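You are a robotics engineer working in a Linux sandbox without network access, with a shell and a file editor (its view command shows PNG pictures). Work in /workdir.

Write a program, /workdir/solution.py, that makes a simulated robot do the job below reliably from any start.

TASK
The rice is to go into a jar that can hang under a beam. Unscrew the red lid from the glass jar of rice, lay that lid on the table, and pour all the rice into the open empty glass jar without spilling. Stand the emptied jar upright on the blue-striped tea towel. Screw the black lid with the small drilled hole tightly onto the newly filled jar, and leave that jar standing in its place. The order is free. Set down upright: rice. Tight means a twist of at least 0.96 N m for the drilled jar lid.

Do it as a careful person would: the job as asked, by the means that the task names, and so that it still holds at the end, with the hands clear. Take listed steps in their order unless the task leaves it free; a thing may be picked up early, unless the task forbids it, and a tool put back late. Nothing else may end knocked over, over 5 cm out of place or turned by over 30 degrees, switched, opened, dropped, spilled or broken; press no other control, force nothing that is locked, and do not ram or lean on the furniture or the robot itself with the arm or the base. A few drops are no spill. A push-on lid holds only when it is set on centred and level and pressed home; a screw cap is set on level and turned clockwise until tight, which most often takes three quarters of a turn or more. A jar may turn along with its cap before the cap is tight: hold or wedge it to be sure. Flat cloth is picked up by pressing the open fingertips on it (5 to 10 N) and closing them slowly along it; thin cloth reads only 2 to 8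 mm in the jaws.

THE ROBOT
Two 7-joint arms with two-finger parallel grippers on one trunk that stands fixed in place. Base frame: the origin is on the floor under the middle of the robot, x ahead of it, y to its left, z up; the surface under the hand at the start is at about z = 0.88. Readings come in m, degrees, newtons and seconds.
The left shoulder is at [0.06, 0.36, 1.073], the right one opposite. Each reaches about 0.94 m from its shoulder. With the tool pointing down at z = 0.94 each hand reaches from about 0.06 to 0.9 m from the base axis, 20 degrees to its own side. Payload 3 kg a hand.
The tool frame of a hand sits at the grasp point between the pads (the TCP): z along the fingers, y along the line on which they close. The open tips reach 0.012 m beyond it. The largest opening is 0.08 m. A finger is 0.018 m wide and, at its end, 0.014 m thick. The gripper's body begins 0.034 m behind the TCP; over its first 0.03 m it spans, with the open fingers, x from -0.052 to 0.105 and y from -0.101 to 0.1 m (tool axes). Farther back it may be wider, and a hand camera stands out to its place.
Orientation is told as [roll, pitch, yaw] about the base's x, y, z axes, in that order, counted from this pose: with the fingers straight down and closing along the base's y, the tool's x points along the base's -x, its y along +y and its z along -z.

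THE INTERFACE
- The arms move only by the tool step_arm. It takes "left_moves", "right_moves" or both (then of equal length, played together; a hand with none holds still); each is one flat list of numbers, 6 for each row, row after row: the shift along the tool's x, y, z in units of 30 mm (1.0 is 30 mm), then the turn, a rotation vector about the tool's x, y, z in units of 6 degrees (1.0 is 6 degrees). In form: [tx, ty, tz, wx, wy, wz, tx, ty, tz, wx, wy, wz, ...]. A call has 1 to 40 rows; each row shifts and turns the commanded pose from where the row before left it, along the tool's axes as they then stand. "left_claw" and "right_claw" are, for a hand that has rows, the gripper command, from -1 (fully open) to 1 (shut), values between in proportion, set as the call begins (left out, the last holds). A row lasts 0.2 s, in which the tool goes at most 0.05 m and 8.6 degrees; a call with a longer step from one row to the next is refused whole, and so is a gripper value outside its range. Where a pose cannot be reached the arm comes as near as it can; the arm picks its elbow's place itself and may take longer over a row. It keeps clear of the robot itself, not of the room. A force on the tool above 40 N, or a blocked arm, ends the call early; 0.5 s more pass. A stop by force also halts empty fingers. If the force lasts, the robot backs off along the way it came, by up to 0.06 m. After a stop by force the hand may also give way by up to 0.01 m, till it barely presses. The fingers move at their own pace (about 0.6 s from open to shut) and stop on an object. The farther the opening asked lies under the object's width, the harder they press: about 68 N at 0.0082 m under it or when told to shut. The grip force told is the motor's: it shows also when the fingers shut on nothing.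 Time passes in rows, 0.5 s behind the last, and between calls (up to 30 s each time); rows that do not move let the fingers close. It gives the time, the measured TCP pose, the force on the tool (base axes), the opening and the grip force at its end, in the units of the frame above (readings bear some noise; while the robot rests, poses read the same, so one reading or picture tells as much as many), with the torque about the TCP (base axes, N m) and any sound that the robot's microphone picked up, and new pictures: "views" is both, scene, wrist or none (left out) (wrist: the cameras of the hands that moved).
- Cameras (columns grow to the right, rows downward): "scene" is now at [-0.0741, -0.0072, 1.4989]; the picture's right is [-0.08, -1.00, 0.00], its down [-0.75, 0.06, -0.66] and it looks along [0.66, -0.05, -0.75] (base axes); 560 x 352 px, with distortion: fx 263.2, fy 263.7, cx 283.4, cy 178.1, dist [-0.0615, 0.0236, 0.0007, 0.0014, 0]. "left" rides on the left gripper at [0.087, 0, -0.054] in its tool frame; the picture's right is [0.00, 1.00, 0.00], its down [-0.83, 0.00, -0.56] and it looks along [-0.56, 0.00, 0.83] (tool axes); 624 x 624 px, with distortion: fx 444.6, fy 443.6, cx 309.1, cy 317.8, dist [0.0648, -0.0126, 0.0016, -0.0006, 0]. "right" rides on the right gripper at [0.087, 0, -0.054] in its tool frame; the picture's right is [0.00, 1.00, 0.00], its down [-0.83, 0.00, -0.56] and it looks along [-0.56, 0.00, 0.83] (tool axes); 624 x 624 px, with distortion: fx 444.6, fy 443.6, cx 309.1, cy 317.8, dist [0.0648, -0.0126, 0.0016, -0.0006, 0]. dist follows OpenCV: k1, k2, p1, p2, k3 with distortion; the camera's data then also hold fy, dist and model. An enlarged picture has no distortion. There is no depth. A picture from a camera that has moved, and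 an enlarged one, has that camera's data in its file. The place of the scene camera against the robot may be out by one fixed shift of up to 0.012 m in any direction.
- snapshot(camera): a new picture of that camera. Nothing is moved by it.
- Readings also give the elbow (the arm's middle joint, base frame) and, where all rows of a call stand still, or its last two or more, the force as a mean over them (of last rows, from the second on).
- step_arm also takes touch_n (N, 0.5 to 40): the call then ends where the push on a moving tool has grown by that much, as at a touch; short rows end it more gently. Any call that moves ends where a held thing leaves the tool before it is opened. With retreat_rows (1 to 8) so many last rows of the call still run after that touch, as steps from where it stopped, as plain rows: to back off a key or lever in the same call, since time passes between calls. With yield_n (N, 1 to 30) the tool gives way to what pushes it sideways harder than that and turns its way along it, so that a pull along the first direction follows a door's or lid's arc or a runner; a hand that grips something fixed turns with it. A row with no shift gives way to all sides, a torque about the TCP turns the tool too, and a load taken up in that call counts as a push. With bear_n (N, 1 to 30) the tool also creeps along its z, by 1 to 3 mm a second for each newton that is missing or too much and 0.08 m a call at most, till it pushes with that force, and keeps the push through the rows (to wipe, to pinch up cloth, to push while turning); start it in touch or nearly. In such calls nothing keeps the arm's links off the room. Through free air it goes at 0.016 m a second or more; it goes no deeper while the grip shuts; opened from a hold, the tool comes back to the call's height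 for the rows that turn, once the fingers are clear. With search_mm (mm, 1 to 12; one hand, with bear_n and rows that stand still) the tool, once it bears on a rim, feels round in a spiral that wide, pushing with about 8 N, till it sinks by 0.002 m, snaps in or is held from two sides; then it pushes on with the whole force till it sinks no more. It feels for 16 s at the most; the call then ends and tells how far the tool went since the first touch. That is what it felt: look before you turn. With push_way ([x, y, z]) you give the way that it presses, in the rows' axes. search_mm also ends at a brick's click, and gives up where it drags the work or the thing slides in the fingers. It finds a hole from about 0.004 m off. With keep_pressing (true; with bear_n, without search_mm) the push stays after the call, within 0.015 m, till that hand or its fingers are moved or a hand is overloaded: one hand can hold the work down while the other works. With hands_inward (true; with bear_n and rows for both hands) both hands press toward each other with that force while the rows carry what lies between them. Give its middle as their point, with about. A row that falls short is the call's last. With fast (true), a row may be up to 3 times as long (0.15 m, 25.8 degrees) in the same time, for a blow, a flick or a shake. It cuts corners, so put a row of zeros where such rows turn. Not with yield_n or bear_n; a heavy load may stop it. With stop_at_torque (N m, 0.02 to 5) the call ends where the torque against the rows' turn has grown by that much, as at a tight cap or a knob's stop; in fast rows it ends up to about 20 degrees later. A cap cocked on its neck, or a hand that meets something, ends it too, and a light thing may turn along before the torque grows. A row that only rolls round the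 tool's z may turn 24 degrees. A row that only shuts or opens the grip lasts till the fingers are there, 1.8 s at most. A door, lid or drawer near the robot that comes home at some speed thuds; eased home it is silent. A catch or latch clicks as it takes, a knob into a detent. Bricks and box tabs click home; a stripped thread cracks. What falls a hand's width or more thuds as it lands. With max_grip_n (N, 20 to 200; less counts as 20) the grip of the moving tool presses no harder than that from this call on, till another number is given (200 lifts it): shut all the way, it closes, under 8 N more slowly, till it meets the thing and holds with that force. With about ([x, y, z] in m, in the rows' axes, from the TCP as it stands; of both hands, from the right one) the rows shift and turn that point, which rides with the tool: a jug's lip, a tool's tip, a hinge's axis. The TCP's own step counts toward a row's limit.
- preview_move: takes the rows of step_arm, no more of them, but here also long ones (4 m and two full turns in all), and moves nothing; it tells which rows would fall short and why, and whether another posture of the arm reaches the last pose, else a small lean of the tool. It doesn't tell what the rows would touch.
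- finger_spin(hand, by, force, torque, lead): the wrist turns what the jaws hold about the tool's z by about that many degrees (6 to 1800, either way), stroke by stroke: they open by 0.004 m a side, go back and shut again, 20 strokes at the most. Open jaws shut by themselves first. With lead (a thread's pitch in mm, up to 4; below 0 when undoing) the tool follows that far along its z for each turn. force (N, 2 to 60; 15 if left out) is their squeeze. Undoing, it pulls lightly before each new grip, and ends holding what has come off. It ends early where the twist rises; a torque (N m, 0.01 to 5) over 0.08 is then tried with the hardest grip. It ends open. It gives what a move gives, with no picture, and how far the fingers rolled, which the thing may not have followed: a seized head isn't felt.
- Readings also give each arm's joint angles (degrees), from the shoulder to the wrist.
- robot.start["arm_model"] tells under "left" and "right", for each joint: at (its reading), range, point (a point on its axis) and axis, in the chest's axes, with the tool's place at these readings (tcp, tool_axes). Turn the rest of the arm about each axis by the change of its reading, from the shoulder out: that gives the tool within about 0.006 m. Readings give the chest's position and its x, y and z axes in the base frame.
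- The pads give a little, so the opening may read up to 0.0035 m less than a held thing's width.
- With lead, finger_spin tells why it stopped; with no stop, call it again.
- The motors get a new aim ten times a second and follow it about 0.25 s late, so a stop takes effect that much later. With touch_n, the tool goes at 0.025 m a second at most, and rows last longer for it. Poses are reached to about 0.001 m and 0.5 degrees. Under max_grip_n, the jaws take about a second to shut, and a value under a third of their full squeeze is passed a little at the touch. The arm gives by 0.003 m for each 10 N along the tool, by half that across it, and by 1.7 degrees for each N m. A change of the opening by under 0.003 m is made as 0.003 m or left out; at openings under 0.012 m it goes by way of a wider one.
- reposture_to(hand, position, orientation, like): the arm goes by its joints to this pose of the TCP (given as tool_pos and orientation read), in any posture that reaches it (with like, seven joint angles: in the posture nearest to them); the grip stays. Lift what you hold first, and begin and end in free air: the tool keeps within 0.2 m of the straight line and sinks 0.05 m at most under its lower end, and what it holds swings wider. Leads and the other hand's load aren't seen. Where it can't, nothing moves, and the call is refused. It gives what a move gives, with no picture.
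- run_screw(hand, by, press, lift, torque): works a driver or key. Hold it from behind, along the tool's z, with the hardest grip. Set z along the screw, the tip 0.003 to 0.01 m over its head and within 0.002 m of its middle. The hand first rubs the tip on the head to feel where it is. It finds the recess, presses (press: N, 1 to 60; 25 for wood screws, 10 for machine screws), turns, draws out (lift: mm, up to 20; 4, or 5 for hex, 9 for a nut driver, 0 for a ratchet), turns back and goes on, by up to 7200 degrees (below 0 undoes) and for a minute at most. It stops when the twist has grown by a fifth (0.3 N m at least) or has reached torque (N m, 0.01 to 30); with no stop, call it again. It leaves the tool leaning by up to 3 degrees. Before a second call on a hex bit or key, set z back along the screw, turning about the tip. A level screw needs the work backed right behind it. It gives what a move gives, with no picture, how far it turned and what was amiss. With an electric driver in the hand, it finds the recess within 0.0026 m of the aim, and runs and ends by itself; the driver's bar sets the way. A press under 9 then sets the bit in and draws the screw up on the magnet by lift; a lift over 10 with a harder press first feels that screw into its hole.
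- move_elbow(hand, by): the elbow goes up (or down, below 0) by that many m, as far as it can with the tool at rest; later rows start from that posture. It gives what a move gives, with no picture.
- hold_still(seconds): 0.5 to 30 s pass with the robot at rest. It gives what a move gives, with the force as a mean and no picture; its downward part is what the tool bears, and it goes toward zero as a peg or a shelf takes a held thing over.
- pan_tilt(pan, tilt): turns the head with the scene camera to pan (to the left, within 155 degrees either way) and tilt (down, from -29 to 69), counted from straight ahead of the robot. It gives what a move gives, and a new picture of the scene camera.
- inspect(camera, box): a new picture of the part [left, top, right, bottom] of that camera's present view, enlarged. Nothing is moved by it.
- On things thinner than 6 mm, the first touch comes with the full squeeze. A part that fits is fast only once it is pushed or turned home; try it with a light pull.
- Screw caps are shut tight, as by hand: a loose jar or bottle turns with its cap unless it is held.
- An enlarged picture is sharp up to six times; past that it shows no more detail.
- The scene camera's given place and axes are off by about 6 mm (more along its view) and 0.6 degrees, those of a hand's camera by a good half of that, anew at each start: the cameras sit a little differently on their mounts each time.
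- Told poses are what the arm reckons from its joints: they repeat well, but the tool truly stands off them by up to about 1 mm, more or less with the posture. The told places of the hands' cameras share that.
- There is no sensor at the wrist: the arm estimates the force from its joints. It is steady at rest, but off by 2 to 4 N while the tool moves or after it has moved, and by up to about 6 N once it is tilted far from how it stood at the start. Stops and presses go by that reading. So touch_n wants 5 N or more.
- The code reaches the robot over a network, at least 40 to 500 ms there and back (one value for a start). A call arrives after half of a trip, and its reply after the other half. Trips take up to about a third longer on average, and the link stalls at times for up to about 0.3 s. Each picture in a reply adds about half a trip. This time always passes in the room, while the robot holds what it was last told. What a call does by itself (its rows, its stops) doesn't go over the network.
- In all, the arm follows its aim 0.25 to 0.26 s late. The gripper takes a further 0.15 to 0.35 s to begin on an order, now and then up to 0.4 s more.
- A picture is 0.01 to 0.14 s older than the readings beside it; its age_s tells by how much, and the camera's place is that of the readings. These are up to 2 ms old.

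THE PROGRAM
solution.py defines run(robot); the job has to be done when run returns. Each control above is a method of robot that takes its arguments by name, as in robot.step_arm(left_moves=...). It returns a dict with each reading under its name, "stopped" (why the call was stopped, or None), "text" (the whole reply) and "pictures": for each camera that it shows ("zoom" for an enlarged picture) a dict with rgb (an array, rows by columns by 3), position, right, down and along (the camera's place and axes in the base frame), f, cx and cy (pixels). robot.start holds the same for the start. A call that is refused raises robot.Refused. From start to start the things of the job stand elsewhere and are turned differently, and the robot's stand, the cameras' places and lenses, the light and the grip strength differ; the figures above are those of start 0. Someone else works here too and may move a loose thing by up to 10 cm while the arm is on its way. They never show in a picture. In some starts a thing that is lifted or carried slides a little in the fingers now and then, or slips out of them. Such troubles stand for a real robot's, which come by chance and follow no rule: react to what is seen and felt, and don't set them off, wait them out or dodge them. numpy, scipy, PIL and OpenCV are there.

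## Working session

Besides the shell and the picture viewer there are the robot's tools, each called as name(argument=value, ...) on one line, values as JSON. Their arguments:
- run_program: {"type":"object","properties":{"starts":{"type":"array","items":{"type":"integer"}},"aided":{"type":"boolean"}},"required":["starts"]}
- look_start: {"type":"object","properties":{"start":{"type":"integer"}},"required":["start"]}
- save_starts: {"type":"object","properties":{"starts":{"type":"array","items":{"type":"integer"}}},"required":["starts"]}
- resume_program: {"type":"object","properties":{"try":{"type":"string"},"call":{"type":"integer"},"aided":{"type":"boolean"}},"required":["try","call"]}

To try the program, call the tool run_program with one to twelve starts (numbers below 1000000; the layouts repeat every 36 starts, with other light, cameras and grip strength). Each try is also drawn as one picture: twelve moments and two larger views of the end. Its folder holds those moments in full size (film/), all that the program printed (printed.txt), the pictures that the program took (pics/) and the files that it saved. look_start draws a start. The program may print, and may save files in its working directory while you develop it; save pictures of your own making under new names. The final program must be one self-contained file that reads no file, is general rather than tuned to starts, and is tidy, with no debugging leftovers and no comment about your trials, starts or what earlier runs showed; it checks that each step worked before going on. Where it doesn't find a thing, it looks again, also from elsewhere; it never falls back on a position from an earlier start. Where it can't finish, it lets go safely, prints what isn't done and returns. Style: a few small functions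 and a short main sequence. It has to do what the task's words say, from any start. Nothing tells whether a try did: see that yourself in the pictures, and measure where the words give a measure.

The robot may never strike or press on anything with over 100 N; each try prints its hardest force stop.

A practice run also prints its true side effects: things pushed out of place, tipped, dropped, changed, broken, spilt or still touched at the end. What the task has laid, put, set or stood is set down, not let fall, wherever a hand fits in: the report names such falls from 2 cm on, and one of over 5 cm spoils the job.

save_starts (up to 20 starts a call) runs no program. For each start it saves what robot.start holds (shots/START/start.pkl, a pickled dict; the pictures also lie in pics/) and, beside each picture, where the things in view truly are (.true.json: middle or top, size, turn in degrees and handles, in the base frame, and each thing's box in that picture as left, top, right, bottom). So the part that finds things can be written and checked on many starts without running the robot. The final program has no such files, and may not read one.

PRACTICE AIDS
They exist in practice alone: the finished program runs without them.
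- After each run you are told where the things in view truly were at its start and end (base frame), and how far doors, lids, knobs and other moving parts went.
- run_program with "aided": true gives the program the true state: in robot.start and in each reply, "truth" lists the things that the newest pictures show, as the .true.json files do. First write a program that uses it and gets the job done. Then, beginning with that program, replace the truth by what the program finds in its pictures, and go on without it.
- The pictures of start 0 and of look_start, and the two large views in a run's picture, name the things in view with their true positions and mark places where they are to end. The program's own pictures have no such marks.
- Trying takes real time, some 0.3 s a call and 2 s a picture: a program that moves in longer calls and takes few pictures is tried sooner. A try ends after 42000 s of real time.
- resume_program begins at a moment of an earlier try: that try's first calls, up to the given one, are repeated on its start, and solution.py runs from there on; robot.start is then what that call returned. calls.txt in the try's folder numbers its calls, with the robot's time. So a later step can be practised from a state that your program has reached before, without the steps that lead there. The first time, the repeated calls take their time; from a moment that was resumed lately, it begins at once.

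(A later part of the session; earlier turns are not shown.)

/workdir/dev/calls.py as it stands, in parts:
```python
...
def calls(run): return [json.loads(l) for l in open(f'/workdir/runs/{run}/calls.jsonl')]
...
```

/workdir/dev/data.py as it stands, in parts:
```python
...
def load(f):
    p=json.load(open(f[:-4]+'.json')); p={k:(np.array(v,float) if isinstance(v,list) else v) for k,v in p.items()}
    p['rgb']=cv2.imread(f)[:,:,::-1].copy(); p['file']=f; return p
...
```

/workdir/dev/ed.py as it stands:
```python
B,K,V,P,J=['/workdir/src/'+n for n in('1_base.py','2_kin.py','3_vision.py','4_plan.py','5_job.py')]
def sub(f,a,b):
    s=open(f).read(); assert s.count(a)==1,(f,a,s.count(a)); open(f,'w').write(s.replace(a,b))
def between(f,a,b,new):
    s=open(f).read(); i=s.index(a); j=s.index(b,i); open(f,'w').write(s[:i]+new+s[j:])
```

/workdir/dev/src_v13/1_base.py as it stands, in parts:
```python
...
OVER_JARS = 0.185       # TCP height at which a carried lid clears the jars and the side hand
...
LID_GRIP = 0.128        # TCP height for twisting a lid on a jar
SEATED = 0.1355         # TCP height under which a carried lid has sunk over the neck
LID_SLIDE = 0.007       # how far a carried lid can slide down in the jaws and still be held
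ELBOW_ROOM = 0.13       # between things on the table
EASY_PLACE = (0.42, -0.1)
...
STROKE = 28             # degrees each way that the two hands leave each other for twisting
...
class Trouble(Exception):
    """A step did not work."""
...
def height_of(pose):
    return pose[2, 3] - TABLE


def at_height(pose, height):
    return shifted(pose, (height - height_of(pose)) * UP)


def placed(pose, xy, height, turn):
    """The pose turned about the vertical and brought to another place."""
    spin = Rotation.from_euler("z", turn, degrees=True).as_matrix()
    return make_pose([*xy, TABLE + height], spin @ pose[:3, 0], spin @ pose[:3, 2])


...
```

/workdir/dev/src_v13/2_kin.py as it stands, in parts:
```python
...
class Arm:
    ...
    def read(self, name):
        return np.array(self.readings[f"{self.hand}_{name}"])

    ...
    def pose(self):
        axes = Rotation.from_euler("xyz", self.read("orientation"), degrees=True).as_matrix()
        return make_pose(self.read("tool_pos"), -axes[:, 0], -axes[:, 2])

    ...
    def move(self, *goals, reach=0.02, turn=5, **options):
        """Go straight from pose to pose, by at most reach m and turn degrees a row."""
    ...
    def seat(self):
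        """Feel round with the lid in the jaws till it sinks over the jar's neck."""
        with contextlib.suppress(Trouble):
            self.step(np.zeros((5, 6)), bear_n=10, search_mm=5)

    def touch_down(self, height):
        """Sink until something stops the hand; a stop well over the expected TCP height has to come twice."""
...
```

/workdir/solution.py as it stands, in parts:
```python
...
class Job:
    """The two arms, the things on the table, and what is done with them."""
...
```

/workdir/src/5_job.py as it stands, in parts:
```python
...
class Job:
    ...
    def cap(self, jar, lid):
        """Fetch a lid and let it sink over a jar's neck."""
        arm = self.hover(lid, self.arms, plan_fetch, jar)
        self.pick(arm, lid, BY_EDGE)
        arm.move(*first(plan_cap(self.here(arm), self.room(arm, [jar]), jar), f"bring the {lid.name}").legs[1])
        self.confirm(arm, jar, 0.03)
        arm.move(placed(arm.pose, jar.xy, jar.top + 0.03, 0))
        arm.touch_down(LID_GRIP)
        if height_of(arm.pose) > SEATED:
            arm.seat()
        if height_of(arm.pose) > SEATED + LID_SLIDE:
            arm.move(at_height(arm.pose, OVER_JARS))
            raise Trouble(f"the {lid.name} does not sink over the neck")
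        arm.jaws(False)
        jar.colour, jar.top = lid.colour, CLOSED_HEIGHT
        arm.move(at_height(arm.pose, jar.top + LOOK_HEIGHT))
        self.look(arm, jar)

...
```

```bash
cd /workdir; sed -n '1,/set_lid_on/p' runs/054_start342/log.txt | grep "camera_error\|look " | cut -c1-150; ls runs/054_start342/pics/*.png | sed 's/.*\///' | tr '\n' ' '; python3 - <<'E'
import json
C=[json.loads(l) for l in open('/workdir/runs/054_start342/calls.jsonl')]
for c in C:
    if 240<=c['n']<=250: print(c['n'],c['name'],{k:v for k,v in c['args'].items() if 'moves' not in k},c.get('left_tool_pos'),c.get('left_orientation'),c.get('left_width'),c.get('stopped'),[l for l in c['text'].split('\n') if 'search' in l or 'felt' in l or 'went' in l or 'slid' in l][:2],[(t['name'],t['centre'],t.get('tilt')) for t in c.get('truth',[]) if t['name'] in('jam jar','drilled jar lid')])
print([i for i,c in enumerate([c for c in C if c['name']=='snapshot']) if c['n'] in(237,242,250,256)])
E
grep -h "search_mm" runs/0[345]*/log.txt | cut -c1-170 | sed 's/{.*}//' | awk '{print}' | head -50
```

```text
32 t=62   look right rice jar [ 0.682  -0.0518] shift 3.0 match 0.65 err [0.  0.2] tool [-0.2 -0.1]
40 t=78   look left black lid [0.5715 0.055 ] shift 2.9 match 0.70 err [ 5.5 -2. ] tool [-5.8  1. ]
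46 t=88   look left black lid [0.57   0.0515] shift 3.8 match 0.68 err [ 4.  -5.5] tool [-5.5  4. ]
54 t=102   camera_error [-5.311   2.4795  2.    ]
66 t=127   look right black lid [0.5665 0.0565] shift 6.1 match 0.71 err [ 0.5 -0.5] tool [-0.5 -0.5]
74 t=142   camera_error [ 0.2471 -0.2147 -2.    ]
80 t=154   look right second jar [ 0.755  -0.2748] shift 2.7 match 0.70 err [ 1.  -0.8] tool [ 0.7 -1. ]
84 t=184   look right second jar [ 0.7545 -0.2743] shift 0.7 match 0.70 err [ 0.5 -0.3] tool [-0.  -0.6]
116 t=247   look right second jar [ 0.7588 -0.2765] shift 1.0 match 0.71 err [-0.2 -0.5] tool [0.5 0.2]
120 t=275   look right second jar [ 0.7583 -0.276 ] shift 0.7 match 0.70 err [-0.7  0. ] tool [0.4 0.6]
133 t=311   look left second jar [ 0.5501 -0.0802] shift 0.7 match 0.69 err [ 1.1 -0.2] tool [-0.2  1.1]
139 t=333   look left rice jar [ 0.6825 -0.0528] shift 1.1 match 0.69 err [ 0.5 -0.8] tool [-0.  -0.8]
144 t=344   look right rice jar [ 0.682  -0.0523] shift 0.7 match 0.73 err [ 0.  -0.3] tool [ 0.2 -0.1]
147 t=350   look right rice jar [ 0.682  -0.0523] shift 0.0 match 0.78 err [ 0.  -0.3] tool [ 0.2 -0.1]
172 t=410   look right red lid [ 0.6501 -0.1805] shift 0.7 match 0.68 err [0.1 0.5] tool [-0.5 -0.1]
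183 t=436   look right second jar [ 0.5501 -0.0802] shift 0.0 match 0.59 err [ 1.1 -0.2] tool [ 0.4 -1. ]
207 t=502   look left rice jar [0.7559 0.3363] shift 1.8 match 0.70 err [ 0.9 -0.7] tool [-0.  -0.5]
000_left.png 000_right.png 000_scene.png 017_left.png 023_left.png 029_right.png 036_right.png 041_right.png 052_left.png 059_left.png 062_left.png 064_left.png 067_left.png 070_left.png 085_right.png 088_right.png 090_right.png 093_right.png 095_right.png 102_right.png 107_right.png 122_left.png 128_left.png 134_right.png 139_right.png 144_right.png 149_right.png 164_left.png 171_left.png 176_right.png 180_right.png 208_right.png 220_right.png 221_left.png 223_left.png 225_left.png 228_left.png 230_left.png 232_left.png 234_left.png 239_right.png 246_left.png 258_left.png 263_left.png 269_right.png 274_right.png 278_left.png 284_left.png 293_left.png 299_left.png 309_left.png 314_left.png 319_right.png 324_right.png 328_left.png 335_left.png 344_left.png 350_left.png 356_right.png 361_right.png 365_left.png 372_left.png 382_left.png 387_left.png 393_right.png 398_right.png 402_left.png 410_right.png 421_left.png 427_left.png 432_right.png 438_right.png 443_left.png 449_left.png 454_right.png 467_left.png 240 step_arm {'left_claw': 1} [0.567, 0.0557, 0.8937] [0.0, 0.0, -89.6] 0.0662 None [] [('jam jar', [0.549, -0.08, 0.942], 0), ('drilled jar lid', [0.567, 0.057, 0.886], 0)]
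241 step_arm {} [0.5493, -0.0801, 1.1451] [0.0, 0.0, -89.7] 0.0662 None [] [('jam jar', [0.549, -0.08, 0.942], 0), ('drilled jar lid', [0.549, -0.079, 1.138], 0)]
242 snapshot {'camera': 'left'} None None None None [] [('jam jar', [0.549, -0.08, 0.942], 0), ('drilled jar lid', [0.549, -0.079, 1.138], 0)]
243 step_arm {} [0.5501, -0.0803, 1.0348] [0.0, 0.0, -89.6] 0.0662 None [] [('jam jar', [0.549, -0.08, 0.942], 0), ('drilled jar lid', [0.55, -0.079, 1.027], 0)]
244 step_arm {'touch_n': 6} [0.5505, -0.0803, 1.0181] [0.0, 0.0, -89.7] 0.0662 stopped in row 11 (left hand): the force on the tool changed by as much as was asked; the commanded pose now lies on the row's line, as far along as the tool got [] [('jam jar', [0.549, -0.08, 0.942], 0), ('drilled jar lid', [0.55, -0.079, 1.01], 0)]
245 step_arm {} [0.5502, -0.0803, 1.0226] [0.0, 0.0, -89.6] 0.0662 None [] [('jam jar', [0.549, -0.08, 0.942], 0), ('drilled jar lid', [0.55, -0.079, 1.015], 0)]
246 step_arm {'touch_n': 6} [0.5501, -0.0803, 1.018] [0.0, 0.0, -89.6] 0.0662 stopped in row 5 (left hand): the force on the tool changed by as much as was asked; the commanded pose now lies on the row's line, as far along as the tool got [] [('jam jar', [0.549, -0.08, 0.942], 0), ('drilled jar lid', [0.55, -0.08, 1.011], 0)]
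247 step_arm {'bear_n': 10, 'search_mm': 5} [0.5474, -0.077, 1.0197] [0.6, -0.9, -89.1] 0.0662 None ['the left tool went since the first touch: [-0.0028, 0.0035, 0.0017]'] [('jam jar', [0.55, -0.079, 0.944], 3), ('drilled jar lid', [0.547, -0.076, 1.012], 1)]
248 step_arm {'left_claw': -1} [0.5473, -0.0769, 1.0195] [0.6, -0.8, -89.1] 0.0799 None [] [('jam jar', [0.553, -0.079, 0.942], 0), ('drilled jar lid', [0.546, -0.075, 1.007], 15)]
249 step_arm {} [0.5467, -0.0778, 1.1424] [0.0, 0.0, -89.1] 0.0799 None [] [('jam jar', [0.553, -0.079, 0.942], 0), ('drilled jar lid', [0.546, -0.075, 1.007], 15)]
250 snapshot {'camera': 'left'} None None None None [] [('jam jar', [0.553, -0.079, 0.942], 0), ('drilled jar lid', [0.546, -0.075, 1.007], 15)]
[43, 44, 45, 46]
191 t=420    left  [0.2694, -0.2031, 1.012] F [-2.3, -1.5, 0.7] Tz 0.06 0.07 w 0.0684 g 68.0 ft hand): it sank and bears again, or is held f
198 t=414    right  [0.3494, 0.0037, 1.0115] F [4.3, 1.0, 8.0] Tz 0.05 0.2 w 0.067 g 58.1  lid -77.0 [0.349, 0.004, 1.005] jar 100.0
223 t=436    left  [0.2286, -0.0857, 1.0121] F [-6.3, -1.0, 7.8] Tz 0.2 0.06 w 0.0684 g 67.6  lid -118.0 [0.229, -0.085, 1.005] jar -44.0
191 t=350    right  [0.373, 0.0292, 1.0118] F [-0.3, 1.0, -0.4] Tz 0.19 -0.14 w 0.0685 g 67.4 ght hand): it sank and bears again, or is held
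198 t=390    left  [0.4138, 0.0356, 1.0132] F [0.5, -1.7, 2.4] Tz 0.14 -0.01 w 0.0685 g 67.7 ft hand): it sank and bears again, or is held f
186 t=400    right  [0.3714, 0.0773, 1.0142] F [-3.2, 3.7, 6.2] Tz 0.1 -0.04 w 0.0684 g 67.4  lid -120.0 [0.372, 0.077, 1.006] jar 99.0
229 t=500    right  [0.2543, -0.0084, 1.0133] F [-2.5, 2.1, 4.6] Tz 0.1 0.0 w 0.0684 g 68.4  lid -88.0 [0.254, -0.008, 1.005] jar -146.0
193 t=360    right  [0.3313, 0.1485, 1.0129] F [0.5, 0.0, 0.6] Tz 0.01 -0.06 w 0.0684 g 67.8 ght hand): it sank and bears again, or is held 
320 t=549    right  [0.4533, -0.0706, 1.0188] F [-1.2, 1.0, 10.6] Tz 0.01 -0.09 w 0.0663 g 56.5  lid -135.0 [0.454, -0.071, 1.011] jar 101.0
363 t=655    left  [0.4616, -0.064, 1.0074] F [-1.7, 0.7, 7.8] Tz -0.1 -0.04 w 0.0694 g 68.1  lid -1.0 [0.463, -0.066, 1.01] jar 103.0
437 t=843    left  [0.4593, -0.0576, 1.0079] F [-5.1, -1.7, 10.8] Tz -0.16 0.08 w 0.0683 g 67.3  lid -142.0 [0.461, -0.06, 1.011] jar 105.0
511 t=1030    left  [0.4667, -0.0607, 1.0068] F [0.6, -1.3, 8.4] Tz -0.06 0.2 w 0.0673 g 67.9  lid 73.0 [0.469, -0.063, 1.011] jar 105.0
585 t=1217    left  [0.4628, -0.0559, 1.0081] F [-8.1, -2.8, 13.7] Tz -0.15 0.27 w 0.0679 g 67.2  lid -74.0 [0.464, -0.057, 1.011] jar 104.0
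187 t=413    right  [0.2534, -0.0602, 1.0137] F [0.6, -1.1, -0.2] Tz 0.01 0.05 w 0.0663 g 66.3 ght hand): it sank and bears again, or is hel
184 t=399    right  [0.4043, -0.1181, 1.0133] F [-1.2, 4.4, 6.8] Tz 0.13 0.08 w 0.0685 g 68.2  lid -118.0 [0.404, -0.118, 1.005] jar -150.0
46 t=413    right  [0.4565, -0.0662, 1.0176] F [-0.7, 1.6, 9.4] Tz 0.08 0.05 w 0.0663 g 56.9  lid -165.0 [0.457, -0.066, 1.011] jar 101.0
91 t=522    left  [0.4556, -0.0643, 1.0079] F [-2.0, -2.2, 7.6] Tz -0.11 0.09 w 0.0694 g 68.0  lid -32.0 [0.458, -0.067, 1.011] jar 102.0
166 t=711    left  [0.4557, -0.0794, 1.0076] F [-0.9, 0.0, 8.0] Tz -0.13 0.14 w 0.0684 g 66.7  lid -173.0 [0.457, -0.081, 1.011] jar 104.0
177 t=341    left  [0.4123, 0.0348, 1.013] F [0.7, 0.4, 1.8] Tz -0.13 -0.04 w 0.0685 g 67.8 ft hand): it sank and bears again, or is held fr
207 t=440    left  [0.2644, -0.1968, 1.012] F [0.2, 0.3, 0.2] Tz 0.0 0.16 w 0.0683 g 68.2 ft hand): it sank and bears again, or is held from
200 t=372    right  [0.3422, 0.0247, 1.0133] F [0.5, -0.1, 0.8] Tz -0.06 -0.06 w 0.0684 g 67.7 ght hand): it sank and bears again, or is hel
200 t=420    right  [0.4506, -0.0616, 1.0183] F [-2.3, -4.8, 9.8] Tz 0.0 -0.28 w 0.0657 g 65.8  lid -75.0 [0.451, -0.062, 1.006] jar 114.0
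210 t=418    right  [0.2462, -0.0077, 1.0126] F [-0.9, -0.1, 0.4] Tz 0.19 0.0 w 0.0685 g 67.6 ght hand): it sank and bears again, or is held
195 t=367    right  [0.3363, 0.1538, 1.0137] F [-4.3, 1.7, 7.9] Tz 0.17 0.04 w 0.0685 g 67.9  lid -90.0 [0.337, 0.154, 1.006] jar -97.0
182 t=347    right  [0.5204, 0.0874, 1.0131] F [2.2, 5.9, 8.2] Tz 0.06 -0.09 w 0.0684 g 68.0  lid -117.0 [0.52, 0.088, 1.005] jar -42.0
197 t=489    right  [0.3594, -0.102, 1.0137] F [-0.9, -1.7, 1.7] Tz -0.18 -0.01 w 0.0684 g 68.4 ght hand): it sank and bears again, or is he
189 t=431    left  [0.5553, -0.0766, 1.0178] F [-3.3, 2.6, 6.8] Tz 0.11 -0.11 w 0.0659 g 66.2  lid -45.0 [0.555, -0.077, 1.005] jar -148.0
192 t=435    left  [0.5511, -0.0827, 1.0136] F [2.6, 0.9, 8.4] Tz 0.01 -0.05 w 0.0662 g 67.6  lid -45.0 [0.551, -0.084, 1.005] jar -151.0
184 t=346    right  [0.3798, 0.0338, 1.0149] F [-5.3, 1.3, 7.0] Tz -0.09 0.04 w 0.0684 g 67.7  lid -117.0 [0.38, 0.034, 1.006] jar 92.0
203 t=428    right  [0.6583, -0.0997, 1.0197] F [-5.1, -4.4, 6.1] Tz -0.14 0.07 w 0.0659 g 66.3  lid -73.0 [0.659, -0.1, 1.005] jar 92.0
200 t=476    right  [0.4132, -0.0156, 1.0134] F [3.8, -4.1, 12.3] Tz 0.14 -0.02 w 0.0684 g 68.3  lid -118.0 [0.413, -0.015, 1.005] jar 122.0
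211 t=425    right  [0.4556, -0.0411, 1.0135] F [-0.6, -1.9, 0.4] Tz 0.03 0.07 w 0.0684 g 68.0 ght hand): it sank and bears again, or is hel
217 t=487    right  [0.4158, -0.0173, 1.0127] F [0.1, 0.6, -0.9] Tz -0.01 -0.26 w 0.0684 g 67.9 ght hand): it sank and bears again, or is he
245 t=503    right  [0.509, 0.046, 1.0135] F [0.8, 5.1, 7.2] Tz 0.0 0.08 w 0.0684 g 67.6  lid -119.0 [0.508, 0.046, 1.005] jar -27.0
234 t=575    left  [0.414, 0.0375, 1.0133] F [-0.4, 0.3, 1.3] Tz -0.17 0.04 w 0.0685 g 68.3 ft hand): it sank and bears again, or is held fr
209 t=389    right  [0.4179, -0.0183, 1.0135] F [1.8, 1.1, -1.5] Tz 0.04 0.07 w 0.0684 g 67.8 ght hand): it sank and bears again, or is held
268 t=516    right  [0.3433, 0.0134, 1.0131] F [-1.3, -4.9, 9.2] Tz -0.09 0.02 w 0.0684 g 68.0  lid -87.0 [0.343, 0.013, 1.005] jar 104.0
200 t=459    right  [0.3797, 0.0288, 1.0144] F [-1.8, 2.7, 5.0] Tz 0.06 0.14 w 0.0683 g 68.4  lid -118.0 [0.38, 0.029, 1.005] jar 94.0
213 t=430    left  [0.4117, 0.0349, 1.0134] F [0.4, 1.3, 2.2] Tz -0.12 -0.03 w 0.0684 g 68.0 ft hand): it sank and bears again, or is held f
225 t=449    right  [0.3453, -0.0932, 1.013] F [0.3, -0.2, 2.1] Tz -0.05 0.04 w 0.0684 g 68.1 ght hand): it sank and bears again, or is held
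319 t=675    right  [0.5063, 0.0502, 1.0136] F [-0.2, 0.5, 1.6] Tz -0.06 -0.01 w 0.0673 g 61.7 ght hand): it sank and bears again, or is hel
213 t=515    left  [0.4137, 0.0373, 1.0128] F [0.6, 0.9, 1.6] Tz -0.02 0.08 w 0.0685 g 68.2 ft hand): it sank and bears again, or is held fr
247 t=598    left  [0.5474, -0.077, 1.0197] F [3.8, -0.5, 7.1] Tz -0.01 -0.02 w 0.0662 g 67.6  lid -44.0 [0.547, -0.076, 1.012] jar -150.0
```

```bash
cd /workdir; python3 - <<'E'
import json,glob,re,numpy as np
tot=0;first=0
for f in sorted(glob.glob('runs/0[345]*/calls.jsonl')):
    C=[json.loads(l) for l in open(f)]; C=[c for c in C if 'refused' not in c]
    log=open(f.replace('calls.jsonl','log.txt')).read()
    m=re.search(r'(\d+) t=\d+ cap second',log)
    if not m: continue
    tot+=1
    for i,c in enumerate(C):
        if 'search_mm' in c['args'] and 'touch_n' in C[i-1]['args']:
            h='left' if 'left_moves' in c['args'] else 'right'; T=lambda c,n:next((t for t in c.get('truth',[]) if t['name']==n),{})
            p=C[i-1]; l0,j0,l1,j1=T(p,'drilled jar lid'),T(p,'jam jar'),T(c,'drilled jar lid'),T(c,'jam jar')
            if not l0 or not j0: continue
            went=re.search(r'first touch: (\[.*?\])',c['text'])
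            print(f.split('/')[1][:12].ljust(12),'z %.1f>%.1f'%((p[h+'_tool_pos'][2]-1)*1e3,(c[h+'_tool_pos'][2]-1)*1e3),'lid',round((l0['centre'][2]-1)*1e3),round((l1['centre'][2]-1)*1e3),'off',np.round((np.array(l0['centre'][:2])-j0['centre'][:2])*1e3),'tilt',l0.get('tilt'),j1.get('tilt'),'w',p[h+'_width'],'dt %.0f'%(c['t']-p['t']),went and went[1],'STOP' if c['stopped'] else '')
print(tot)
E
```

```text
043_start119 z 19.1>13.0 lid 10 5 off [1. 0.] tilt 0 0 w 0.0685 dt 10 [-0.0044, -0.0016, -0.006] STOP
043_start120 z 17.9>12.0 lid 10 5 off [2. 0.] tilt 0 0 w 0.0683 dt 6 [-0.0017, 0.0027, -0.0058] STOP
044_start125 z 18.6>13.3 lid 10 5 off [1. 1.] tilt 1 1 w 0.0684 dt 7 [0.0004, -0.0029, -0.0054] STOP
044_start136 z 16.9>18.3 lid 5 6 off [0. 0.] tilt 0 2 w 0.0657 dt 17 [0.001, 0.0052, 0.0013] 
047_start130 z 18.7>12.6 lid 10 5 off [1. 1.] tilt 1 0 w 0.0685 dt 10 [-0.0037, -0.0006, -0.0057] STOP
047_start132 z 18.3>13.7 lid 10 6 off [1. 1.] tilt 1 2 w 0.0685 dt 17 [0.0029, 0.0036, -0.0046] 
047_start133 z 15.5>13.1 lid 7 5 off [0. 1.] tilt 6 1 w 0.0684 dt 17 [0.0026, -0.0069, -0.0024] 
047_start135 z 19.6>13.7 lid 11 4 off [-1.  1.] tilt 0 0 w 0.0684 dt 9 [-0.0007, -0.0034, -0.006] STOP
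047_start162 z 23.3>17.8 lid 10 5 off [-1.  1.] tilt 1 1 w 0.0659 dt 18 [0.0058, 0.0014, 0.0001] 
048_start162 z 18.8>13.6 lid 10 5 off [-1.  0.] tilt 0 1 w 0.0662 dt 18 [0.0019, -0.0053, 0.0002] 
049_start173 z 19.5>14.9 lid 10 6 off [1. 1.] tilt 1 3 w 0.0684 dt 17 [0.0042, 0.0034, 0.0007] 
049_start183 z 25.6>19.7 lid 11 5 off [-1.  1.] tilt 2 1 w 0.0659 dt 18 [-0.0019, 0.0053, -0.0002] 
050_start149 z 19.1>13.4 lid 10 5 off [-1.  1.] tilt 0 2 w 0.0684 dt 18 [-0.0058, -0.0008, -0.005] 
050_start174 z 19.3>13.5 lid 10 5 off [ 1. -1.] tilt 1 0 w 0.0684 dt 6 [-0.0021, 0.0015, -0.0055] STOP
051_start257 z 18.5>12.7 lid 10 5 off [0. 1.] tilt 0 0 w 0.0684 dt 10 [-0.003, -0.0039, -0.0058] STOP
051_start260 z 19.0>13.5 lid 10 5 off [-1. -2.] tilt 1 1 w 0.0684 dt 17 [0.0034, -0.0034, -0.0001] 
051_start263 z 19.4>13.3 lid 10 4 off [1. 0.] tilt 0 0 w 0.0685 dt 10 [-0.0037, 0.0001, -0.0059] STOP
052_start293 z 19.3>13.5 lid 10 4 off [0. 1.] tilt 0 0 w 0.0684 dt 10 [-0.0012, -0.0046, -0.0059] STOP
052_start303 z 18.1>13.1 lid 10 5 off [ 1. -1.] tilt 1 2 w 0.0684 dt 17 [-0.0036, 0.0042, 0.0002] 
052_start317 z 19.6>14.4 lid 10 5 off [1. 0.] tilt 1 2 w 0.0683 dt 18 [0.0049, -0.0015, 0.0001] 
053_start299 z 19.2>13.4 lid 10 5 off [-1.  2.] tilt 0 0 w 0.0684 dt 16 [-0.0038, -0.0022, -0.0059] STOP
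053_start325 z 19.1>13.0 lid 10 5 off [ 1. -1.] tilt 0 0 w 0.0684 dt 17 [-0.0005, 0.0036, -0.0057] STOP
053_start332 z 19.4>13.6 lid 10 4 off [ 0. -1.] tilt 0 0 w 0.0676 dt 4 [-0.0006, 0.0002, -0.0056] STOP
054_start263 z 19.0>12.8 lid 10 5 off [2. 1.] tilt 0 0 w 0.0685 dt 10 [-0.0046, -0.0004, -0.006] STOP
054_start342 z 18.0>19.7 lid 11 12 off [1. 0.] tilt 0 3 w 0.0662 dt 18 [-0.0028, 0.0035, 0.0017] 
84
```

```bash
cd /workdir; python3 - <<'E'
exec(open('/workdir/dev/ed.py').read())
sub(J,'''        arm.touch_down(LID_GRIP)
        if height_of(arm.pose) > SEATED:
            arm.seat()
        if height_of(arm.pose) > SEATED + LID_SLIDE:
            arm.move(at_height(arm.pose, OVER_JARS))
            raise Trouble(f"the {lid.name} does not sink over the neck")
''','''        arm.touch_down(LID_GRIP)
        touch = height_of(arm.pose)
        if touch > SEATED:
            arm.seat()
        if height_of(arm.pose) > max(SEATED, touch - 0.003):
            undone = placed(arm.pose, arm.pose[:2, 3], height_of(arm.pose), STROKE)     # in case the thread caught
            arm.move(undone, at_height(undone, OVER_JARS))
            raise Trouble(f"the {lid.name} does not sink over the neck")
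''')
sub(B,"LID_SLIDE = 0.007       # how far a carried lid can slide down in the jaws and still be held\n","")
E
cat dev/exp_seat.py; grep -n "search_mm" runs/054_start342/calls.txt runs/044_start136/calls.txt runs/050_start149/calls.txt | cut -c1-160; grep "camera_error" runs/044_start136/log.txt runs/050_start149/log.txt
```

```text
def run(robot):
    import pickle
    warnings.filterwarnings("ignore"); np.set_printoptions(precision=4,suppress=True,linewidth=200)
    class R: pass
    robot.start.setdefault('arm_model', pickle.load(open('/workdir/shots/9/start.pkl','rb'))['arm_model'])
    J=Job(robot); J.table.set_clutter(np.zeros(J.table.grid.shape[:2])); L=J.arms[0]
    L.camera_error=np.array([4.11,1.15])*1e-3
    J.black_lid.xy=np.array([.44,.14]); J.new_jar.xy=np.array([.505,.024]); jar=J.new_jar
    J.hover(J.black_lid,[L]); J.pick(L,J.black_lid,BY_EDGE)
    h=heading_of(L.pose[:3,0]); L.move(from_above(jar.xy,jar.top+LOOK_HEIGHT,h)); J.look(L,jar); print('seen',jar.xy)
    def st(tag):
        o=robot.snapshot(camera='left'); T={t['name']:t for t in o['truth']}
        print(tag,L.read('tool_pos'),'F',L.read('contact_force'),'w',L.read('width'),[(n,T[n]['centre'],T[n].get('tilt'),T[n].get('yaw')) for n in('jam jar','drilled jar lid') if n in T])
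    for off in OFFS:
        xy=jar.xy+np.array(off)*1e-3
        L.move(from_above(xy,.15,h)); L.touch_down(LID_GRIP); st(f'touch {off}')
        if SEARCH:
            o=robot.step_arm(left_moves=[0]*30,bear_n=10,search_mm=5); L.readings.update(o); print(o['stopped'],[x for x in o['text'].split('\n') if 'first touch' in x],o['t']); st('search')
        L.move(at_height(L.pose,.15),reach=.004,touch_n=6); st('  lifted')
runs/044_start136/log.txt:55 t=91   camera_error [1.4777 0.0964 2.    ]
runs/044_start136/log.txt:75 t=125   camera_error [-5.6315 -0.9468  4.    ]
runs/050_start149/log.txt:58 t=107   camera_error [ 0.8501 -1.4304  2.    ]
runs/050_start149/log.txt:76 t=142   camera_error [ 2.4117  2.085  -6.    ]
```

```bash
cd /workdir; for r in 054_start342 044_start136 050_start149; do python3 - $r <<'E'
import sys,re
L=open(f'/workdir/runs/{sys.argv[1]}/calls.txt').read().split('\n')
for i,l in enumerate(L):
    if 'search' in l: print(sys.argv[1],l[:200])
print(L[:3])
E
done; grep -n "search_mm" runs/044_start136/log.txt runs/050_start149/log.txt | cut -c1-90; sed -n '245,250p' runs/054_start342/calls.txt | cut -c1-150
```

```text
['1 1.9 s reposture_to', '2 4.0 s reposture_to', '3 6.0 s reposture_to']
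['1 1.7 s reposture_to', '2 3.4 s reposture_to', '3 5.1 s reposture_to']
['1 2.0 s reposture_to', '2 4.1 s reposture_to', '3 6.2 s reposture_to']
runs/044_start136/log.txt:70:200 t=420    right {'bear_n': 10, 'search_mm': 5} [0.4506, -0
runs/050_start149/log.txt:86:200 t=476    right {'bear_n': 10, 'search_mm': 5} [0.4132, -0
245 578.6 s step_arm
246 580.6 s step_arm
247 598.2 s step_arm
248 601.0 s step_arm
249 603.3 s step_arm
250 603.7 s snapshot
```

```bash
cd /workdir; cat > dev/exp_lift.py <<'E'

def run(robot):
    import pickle
    warnings.filterwarnings("ignore"); np.set_printoptions(precision=4,suppress=True,linewidth=200)
    robot.start.setdefault('arm_model', pickle.load(open('/workdir/shots/9/start.pkl','rb'))['arm_model'])
    J=Job(robot); L=next(a for a in J.arms if a.holds)
    def st(tag):
        o=robot.snapshot(camera=L.hand); T={t['name']:t for t in o['truth']}
        print(tag,L.read('tool_pos'),'w',L.read('width'),[(n[:3],T[n]['centre'],T[n].get('tilt'),T[n].get('yaw')) for n in('jam jar','drilled jar lid') if n in T])
    st('before')
    undone = placed(L.pose, L.pose[:2, 3], height_of(L.pose), STROKE)
    L.move(undone, at_height(undone, OVER_JARS)); st('lifted')
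E
cat src/*.py dev/exp_lift.py > solution.py
```

```text
(no output)
```

resume_program(try="054_start342", call=247, aided=true)

```text
start 342: the program ran to its end; ended at 602 s after 3 calls; force stops 0; side effects: jar a was pushed out of place; jar a/cap is still touched; picture: runs/055_start342/film.png
truly, at the start (base frame, m): rice jar middle [0.682, -0.052, 0.942], turned -68.0 degrees; jam jar middle [0.754, -0.274, 0.942], turned -151.0 degrees; tea towel middle [0.758, 0.333, 0.881], its own corners [[0.537, 0.295, 0.882], [0.707, 0.122, 0.881], [0.969, 0.371, 0.882], [0.799, 0.544, 0.882]], 100% lying open
truly, at the end (base frame, m): rice jar middle [0.755, 0.337, 0.944], turned -9.0 degrees; jam jar middle [0.546, -0.073, 0.942], turned -134.0 degrees; tea towel middle [0.758, 0.333, 0.881], its own corners [[0.537, 0.295, 0.882], [0.707, 0.122, 0.881], [0.969, 0.371, 0.882], [0.799, 0.544, 0.882]], 100% lying open; drilled jar lid middle [0.545, -0.075, 1.053], turned -16.0 degrees; jar lid middle [0.65, -0.181, 0.885], turned 96.0 degrees; timber block middle [0.955, -0.049, 0.902], turned -41.0 degrees
before [ 0.5476 -0.0767  1.0195] w 0.0662 [('jam', [0.55, -0.079, 0.944], 3, -150.0), ('dri', [0.547, -0.076, 1.012], 1, -44.0)]
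lifted [ 0.5462 -0.0759  1.06  ] w 0.0662 [('jam', [0.546, -0.073, 0.942], 0, -134.0), ('dri', [0.545, -0.075, 1.053], 1, -16.0)]
```

resume_program(try="044_start136", call=200, aided=true)

```text
start 136: the program ran to its end; ended at 424 s after 3 calls; force stops 0; side effects: jar a/cap is still touched; picture: runs/056_start136/film.png
truly, at the start (base frame, m): rice jar middle [0.608, -0.266, 0.942], turned 58.0 degrees; jam jar middle [0.45, -0.067, 0.942], turned 101.0 degrees; tea towel middle [0.546, 0.404, 0.881], its own corners [[0.325, 0.366, 0.882], [0.495, 0.192, 0.881], [0.757, 0.441, 0.882], [0.587, 0.615, 0.882]], 100% lying open; jar lid middle [0.608, -0.266, 1.001], turned 58.0 degrees; drilled jar lid middle [0.354, 0.127, 0.885], turned -45.0 degrees
truly, at the end (base frame, m): rice jar middle [0.51, 0.375, 0.943], turned 149.0 degrees; jam jar middle [0.451, -0.059, 0.942], turned 127.0 degrees; tea towel middle [0.546, 0.404, 0.881], its own corners [[0.325, 0.366, 0.882], [0.495, 0.192, 0.881], [0.757, 0.441, 0.882], [0.587, 0.615, 0.882]], 100% lying open; drilled jar lid middle [0.45, -0.061, 1.048], turned -47.0 degrees; timber block middle [0.742, 0.021, 0.902], turned -41.0 degrees; wood screw middle [0.858, -0.131, 0.887], turned 61.0 degrees; wood screw middle [0.851, -0.14, 0.887], turned 16.0 degrees
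truly, parts that move: drill driver chuck turns from 0 (shut) to 360 (open) degrees: 0 at the start, 0 to 0 on the way, 0 at the end; gear slider slides from 0 (shut) to 10 (open) mm: 0 at the start, 0 to 0 on the way, 0 at the end; drill driver direction switch slides from -4 (shut) to 4 (open) mm: 4 at the start, 4 to 4 on the way, 4 at the end; drill driver trigger slides from 0 (shut) to 9 (open) mm: -0 at the start, -0 to -0 on the way, -0 at the end; drill driver battery release turns from 0 (shut) to 10 (open) degrees: -0 at the start, -0 to -0 on the way, -0 at the end
before [ 0.4504 -0.0617  1.0184] w 0.0657 [('jam', [0.451, -0.064, 0.943], 2, 114.0), ('dri', [0.451, -0.062, 1.006], 0, -75.0)]
lifted [ 0.4494 -0.061   1.0611] w 0.0657 [('jam', [0.451, -0.059, 0.942], 0, 127.0), ('dri', [0.45, -0.061, 1.048], 0, -47.0)]
```

resume_program(try="050_start149", call=200, aided=true)

```text
start 149: the program ran to its end; ended at 480 s after 3 calls; force stops 0; side effects: jar a was pushed out of place; jar a/cap is still touched; picture: runs/057_start149/film.png
truly, at the start (base frame, m): rice jar middle [0.374, -0.255, 0.942], turned -29.0 degrees; jam jar middle [0.419, -0.015, 0.942], turned 105.0 degrees; tea towel middle [0.672, 0.249, 0.881], its own corners [[0.488, 0.379, 0.882], [0.486, 0.136, 0.881], [0.847, 0.127, 0.882], [0.85, 0.37, 0.882]], 100% lying open; drill driver chuck middle [0.613, -0.455, 1.098], turned to 0.0 degrees (shut 0.0, open 360.0); jar lid middle [0.374, -0.255, 1.001], turned -29.0 degrees; drill driver direction switch middle [0.567, -0.526, 1.062], slid to 0.004 (shut -0.004, open 0.004); drill driver trigger middle [0.58, -0.513, 1.043], slid to -0.0 (shut 0.0, open 0.009); drill driver middle [0.56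, -0.536, 1.017], turned 55.0 degrees; timber block middle [0.54, -0.16, 0.902], turned -86.0 degrees; wood screw middle [0.546, -0.349, 0.887], turned 166.0 degrees; wood screw middle [0.514, -0.35, 0.887], turned 16.0 degrees; wood screw middle [0.557, -0.351, 0.887], turned -149.0 degrees; wood screw middle [0.528, -0.351, 0.887], turned -19.0 degrees; screw tin middle [0.53, -0.35, 0.888], turned -90.0 degrees; cross screwdriver middle [0.67, -0.35, 0.895], turned -82.0 degrees; wood screw middle [0.503, -0.35, 0.887], turned -29.0 degrees
truly, at the end (base frame, m): rice jar middle [0.666, 0.266, 0.943], turned -1.0 degrees; jam jar middle [0.412, -0.015, 0.989], turned 140.0 degrees; tea towel middle [0.672, 0.249, 0.881], its own corners [[0.488, 0.379, 0.882], [0.486, 0.136, 0.881], [0.847, 0.127, 0.882], [0.85, 0.37, 0.882]], 100% lying open; drilled jar lid middle [0.411, -0.015, 1.051], turned -90.0 degrees; timber block middle [0.54, -0.16, 0.902], turned -86.0 degrees; screw tin middle [0.53, -0.35, 0.888], turned -90.0 degrees; cross screwdriver middle [0.67, -0.35, 0.895], turned -82.0 degrees
truly, parts that move: drill driver chuck turns from 0 (shut) to 360 (open) degrees: 0 at the start, 0 to 0 on the way, 0 at the end; drill driver direction switch slides from -4 (shut) to 4 (open) mm: 4 at the start, 4 to 4 on the way, 4 at the end; drill driver trigger slides from 0 (shut) to 9 (open) mm: -0 at the start, -0 to -0 on the way, -0 at the end; drill driver battery release turns from 0 (shut) to 10 (open) degrees: -0 at the start, -0 to -0 on the way, -0 at the end
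before [ 0.4132 -0.0156  1.0136] w 0.0684 [('jam', [0.414, -0.017, 0.944], 2, 122.0), ('dri', [0.412, -0.015, 1.005], 2, -118.0)]
lifted [ 0.4115 -0.0155  1.0599] w 0.0684 [('jam', [0.412, -0.015, 0.989], 1, 140.0), ('dri', [0.411, -0.015, 1.051], 1, -90.0)]
```

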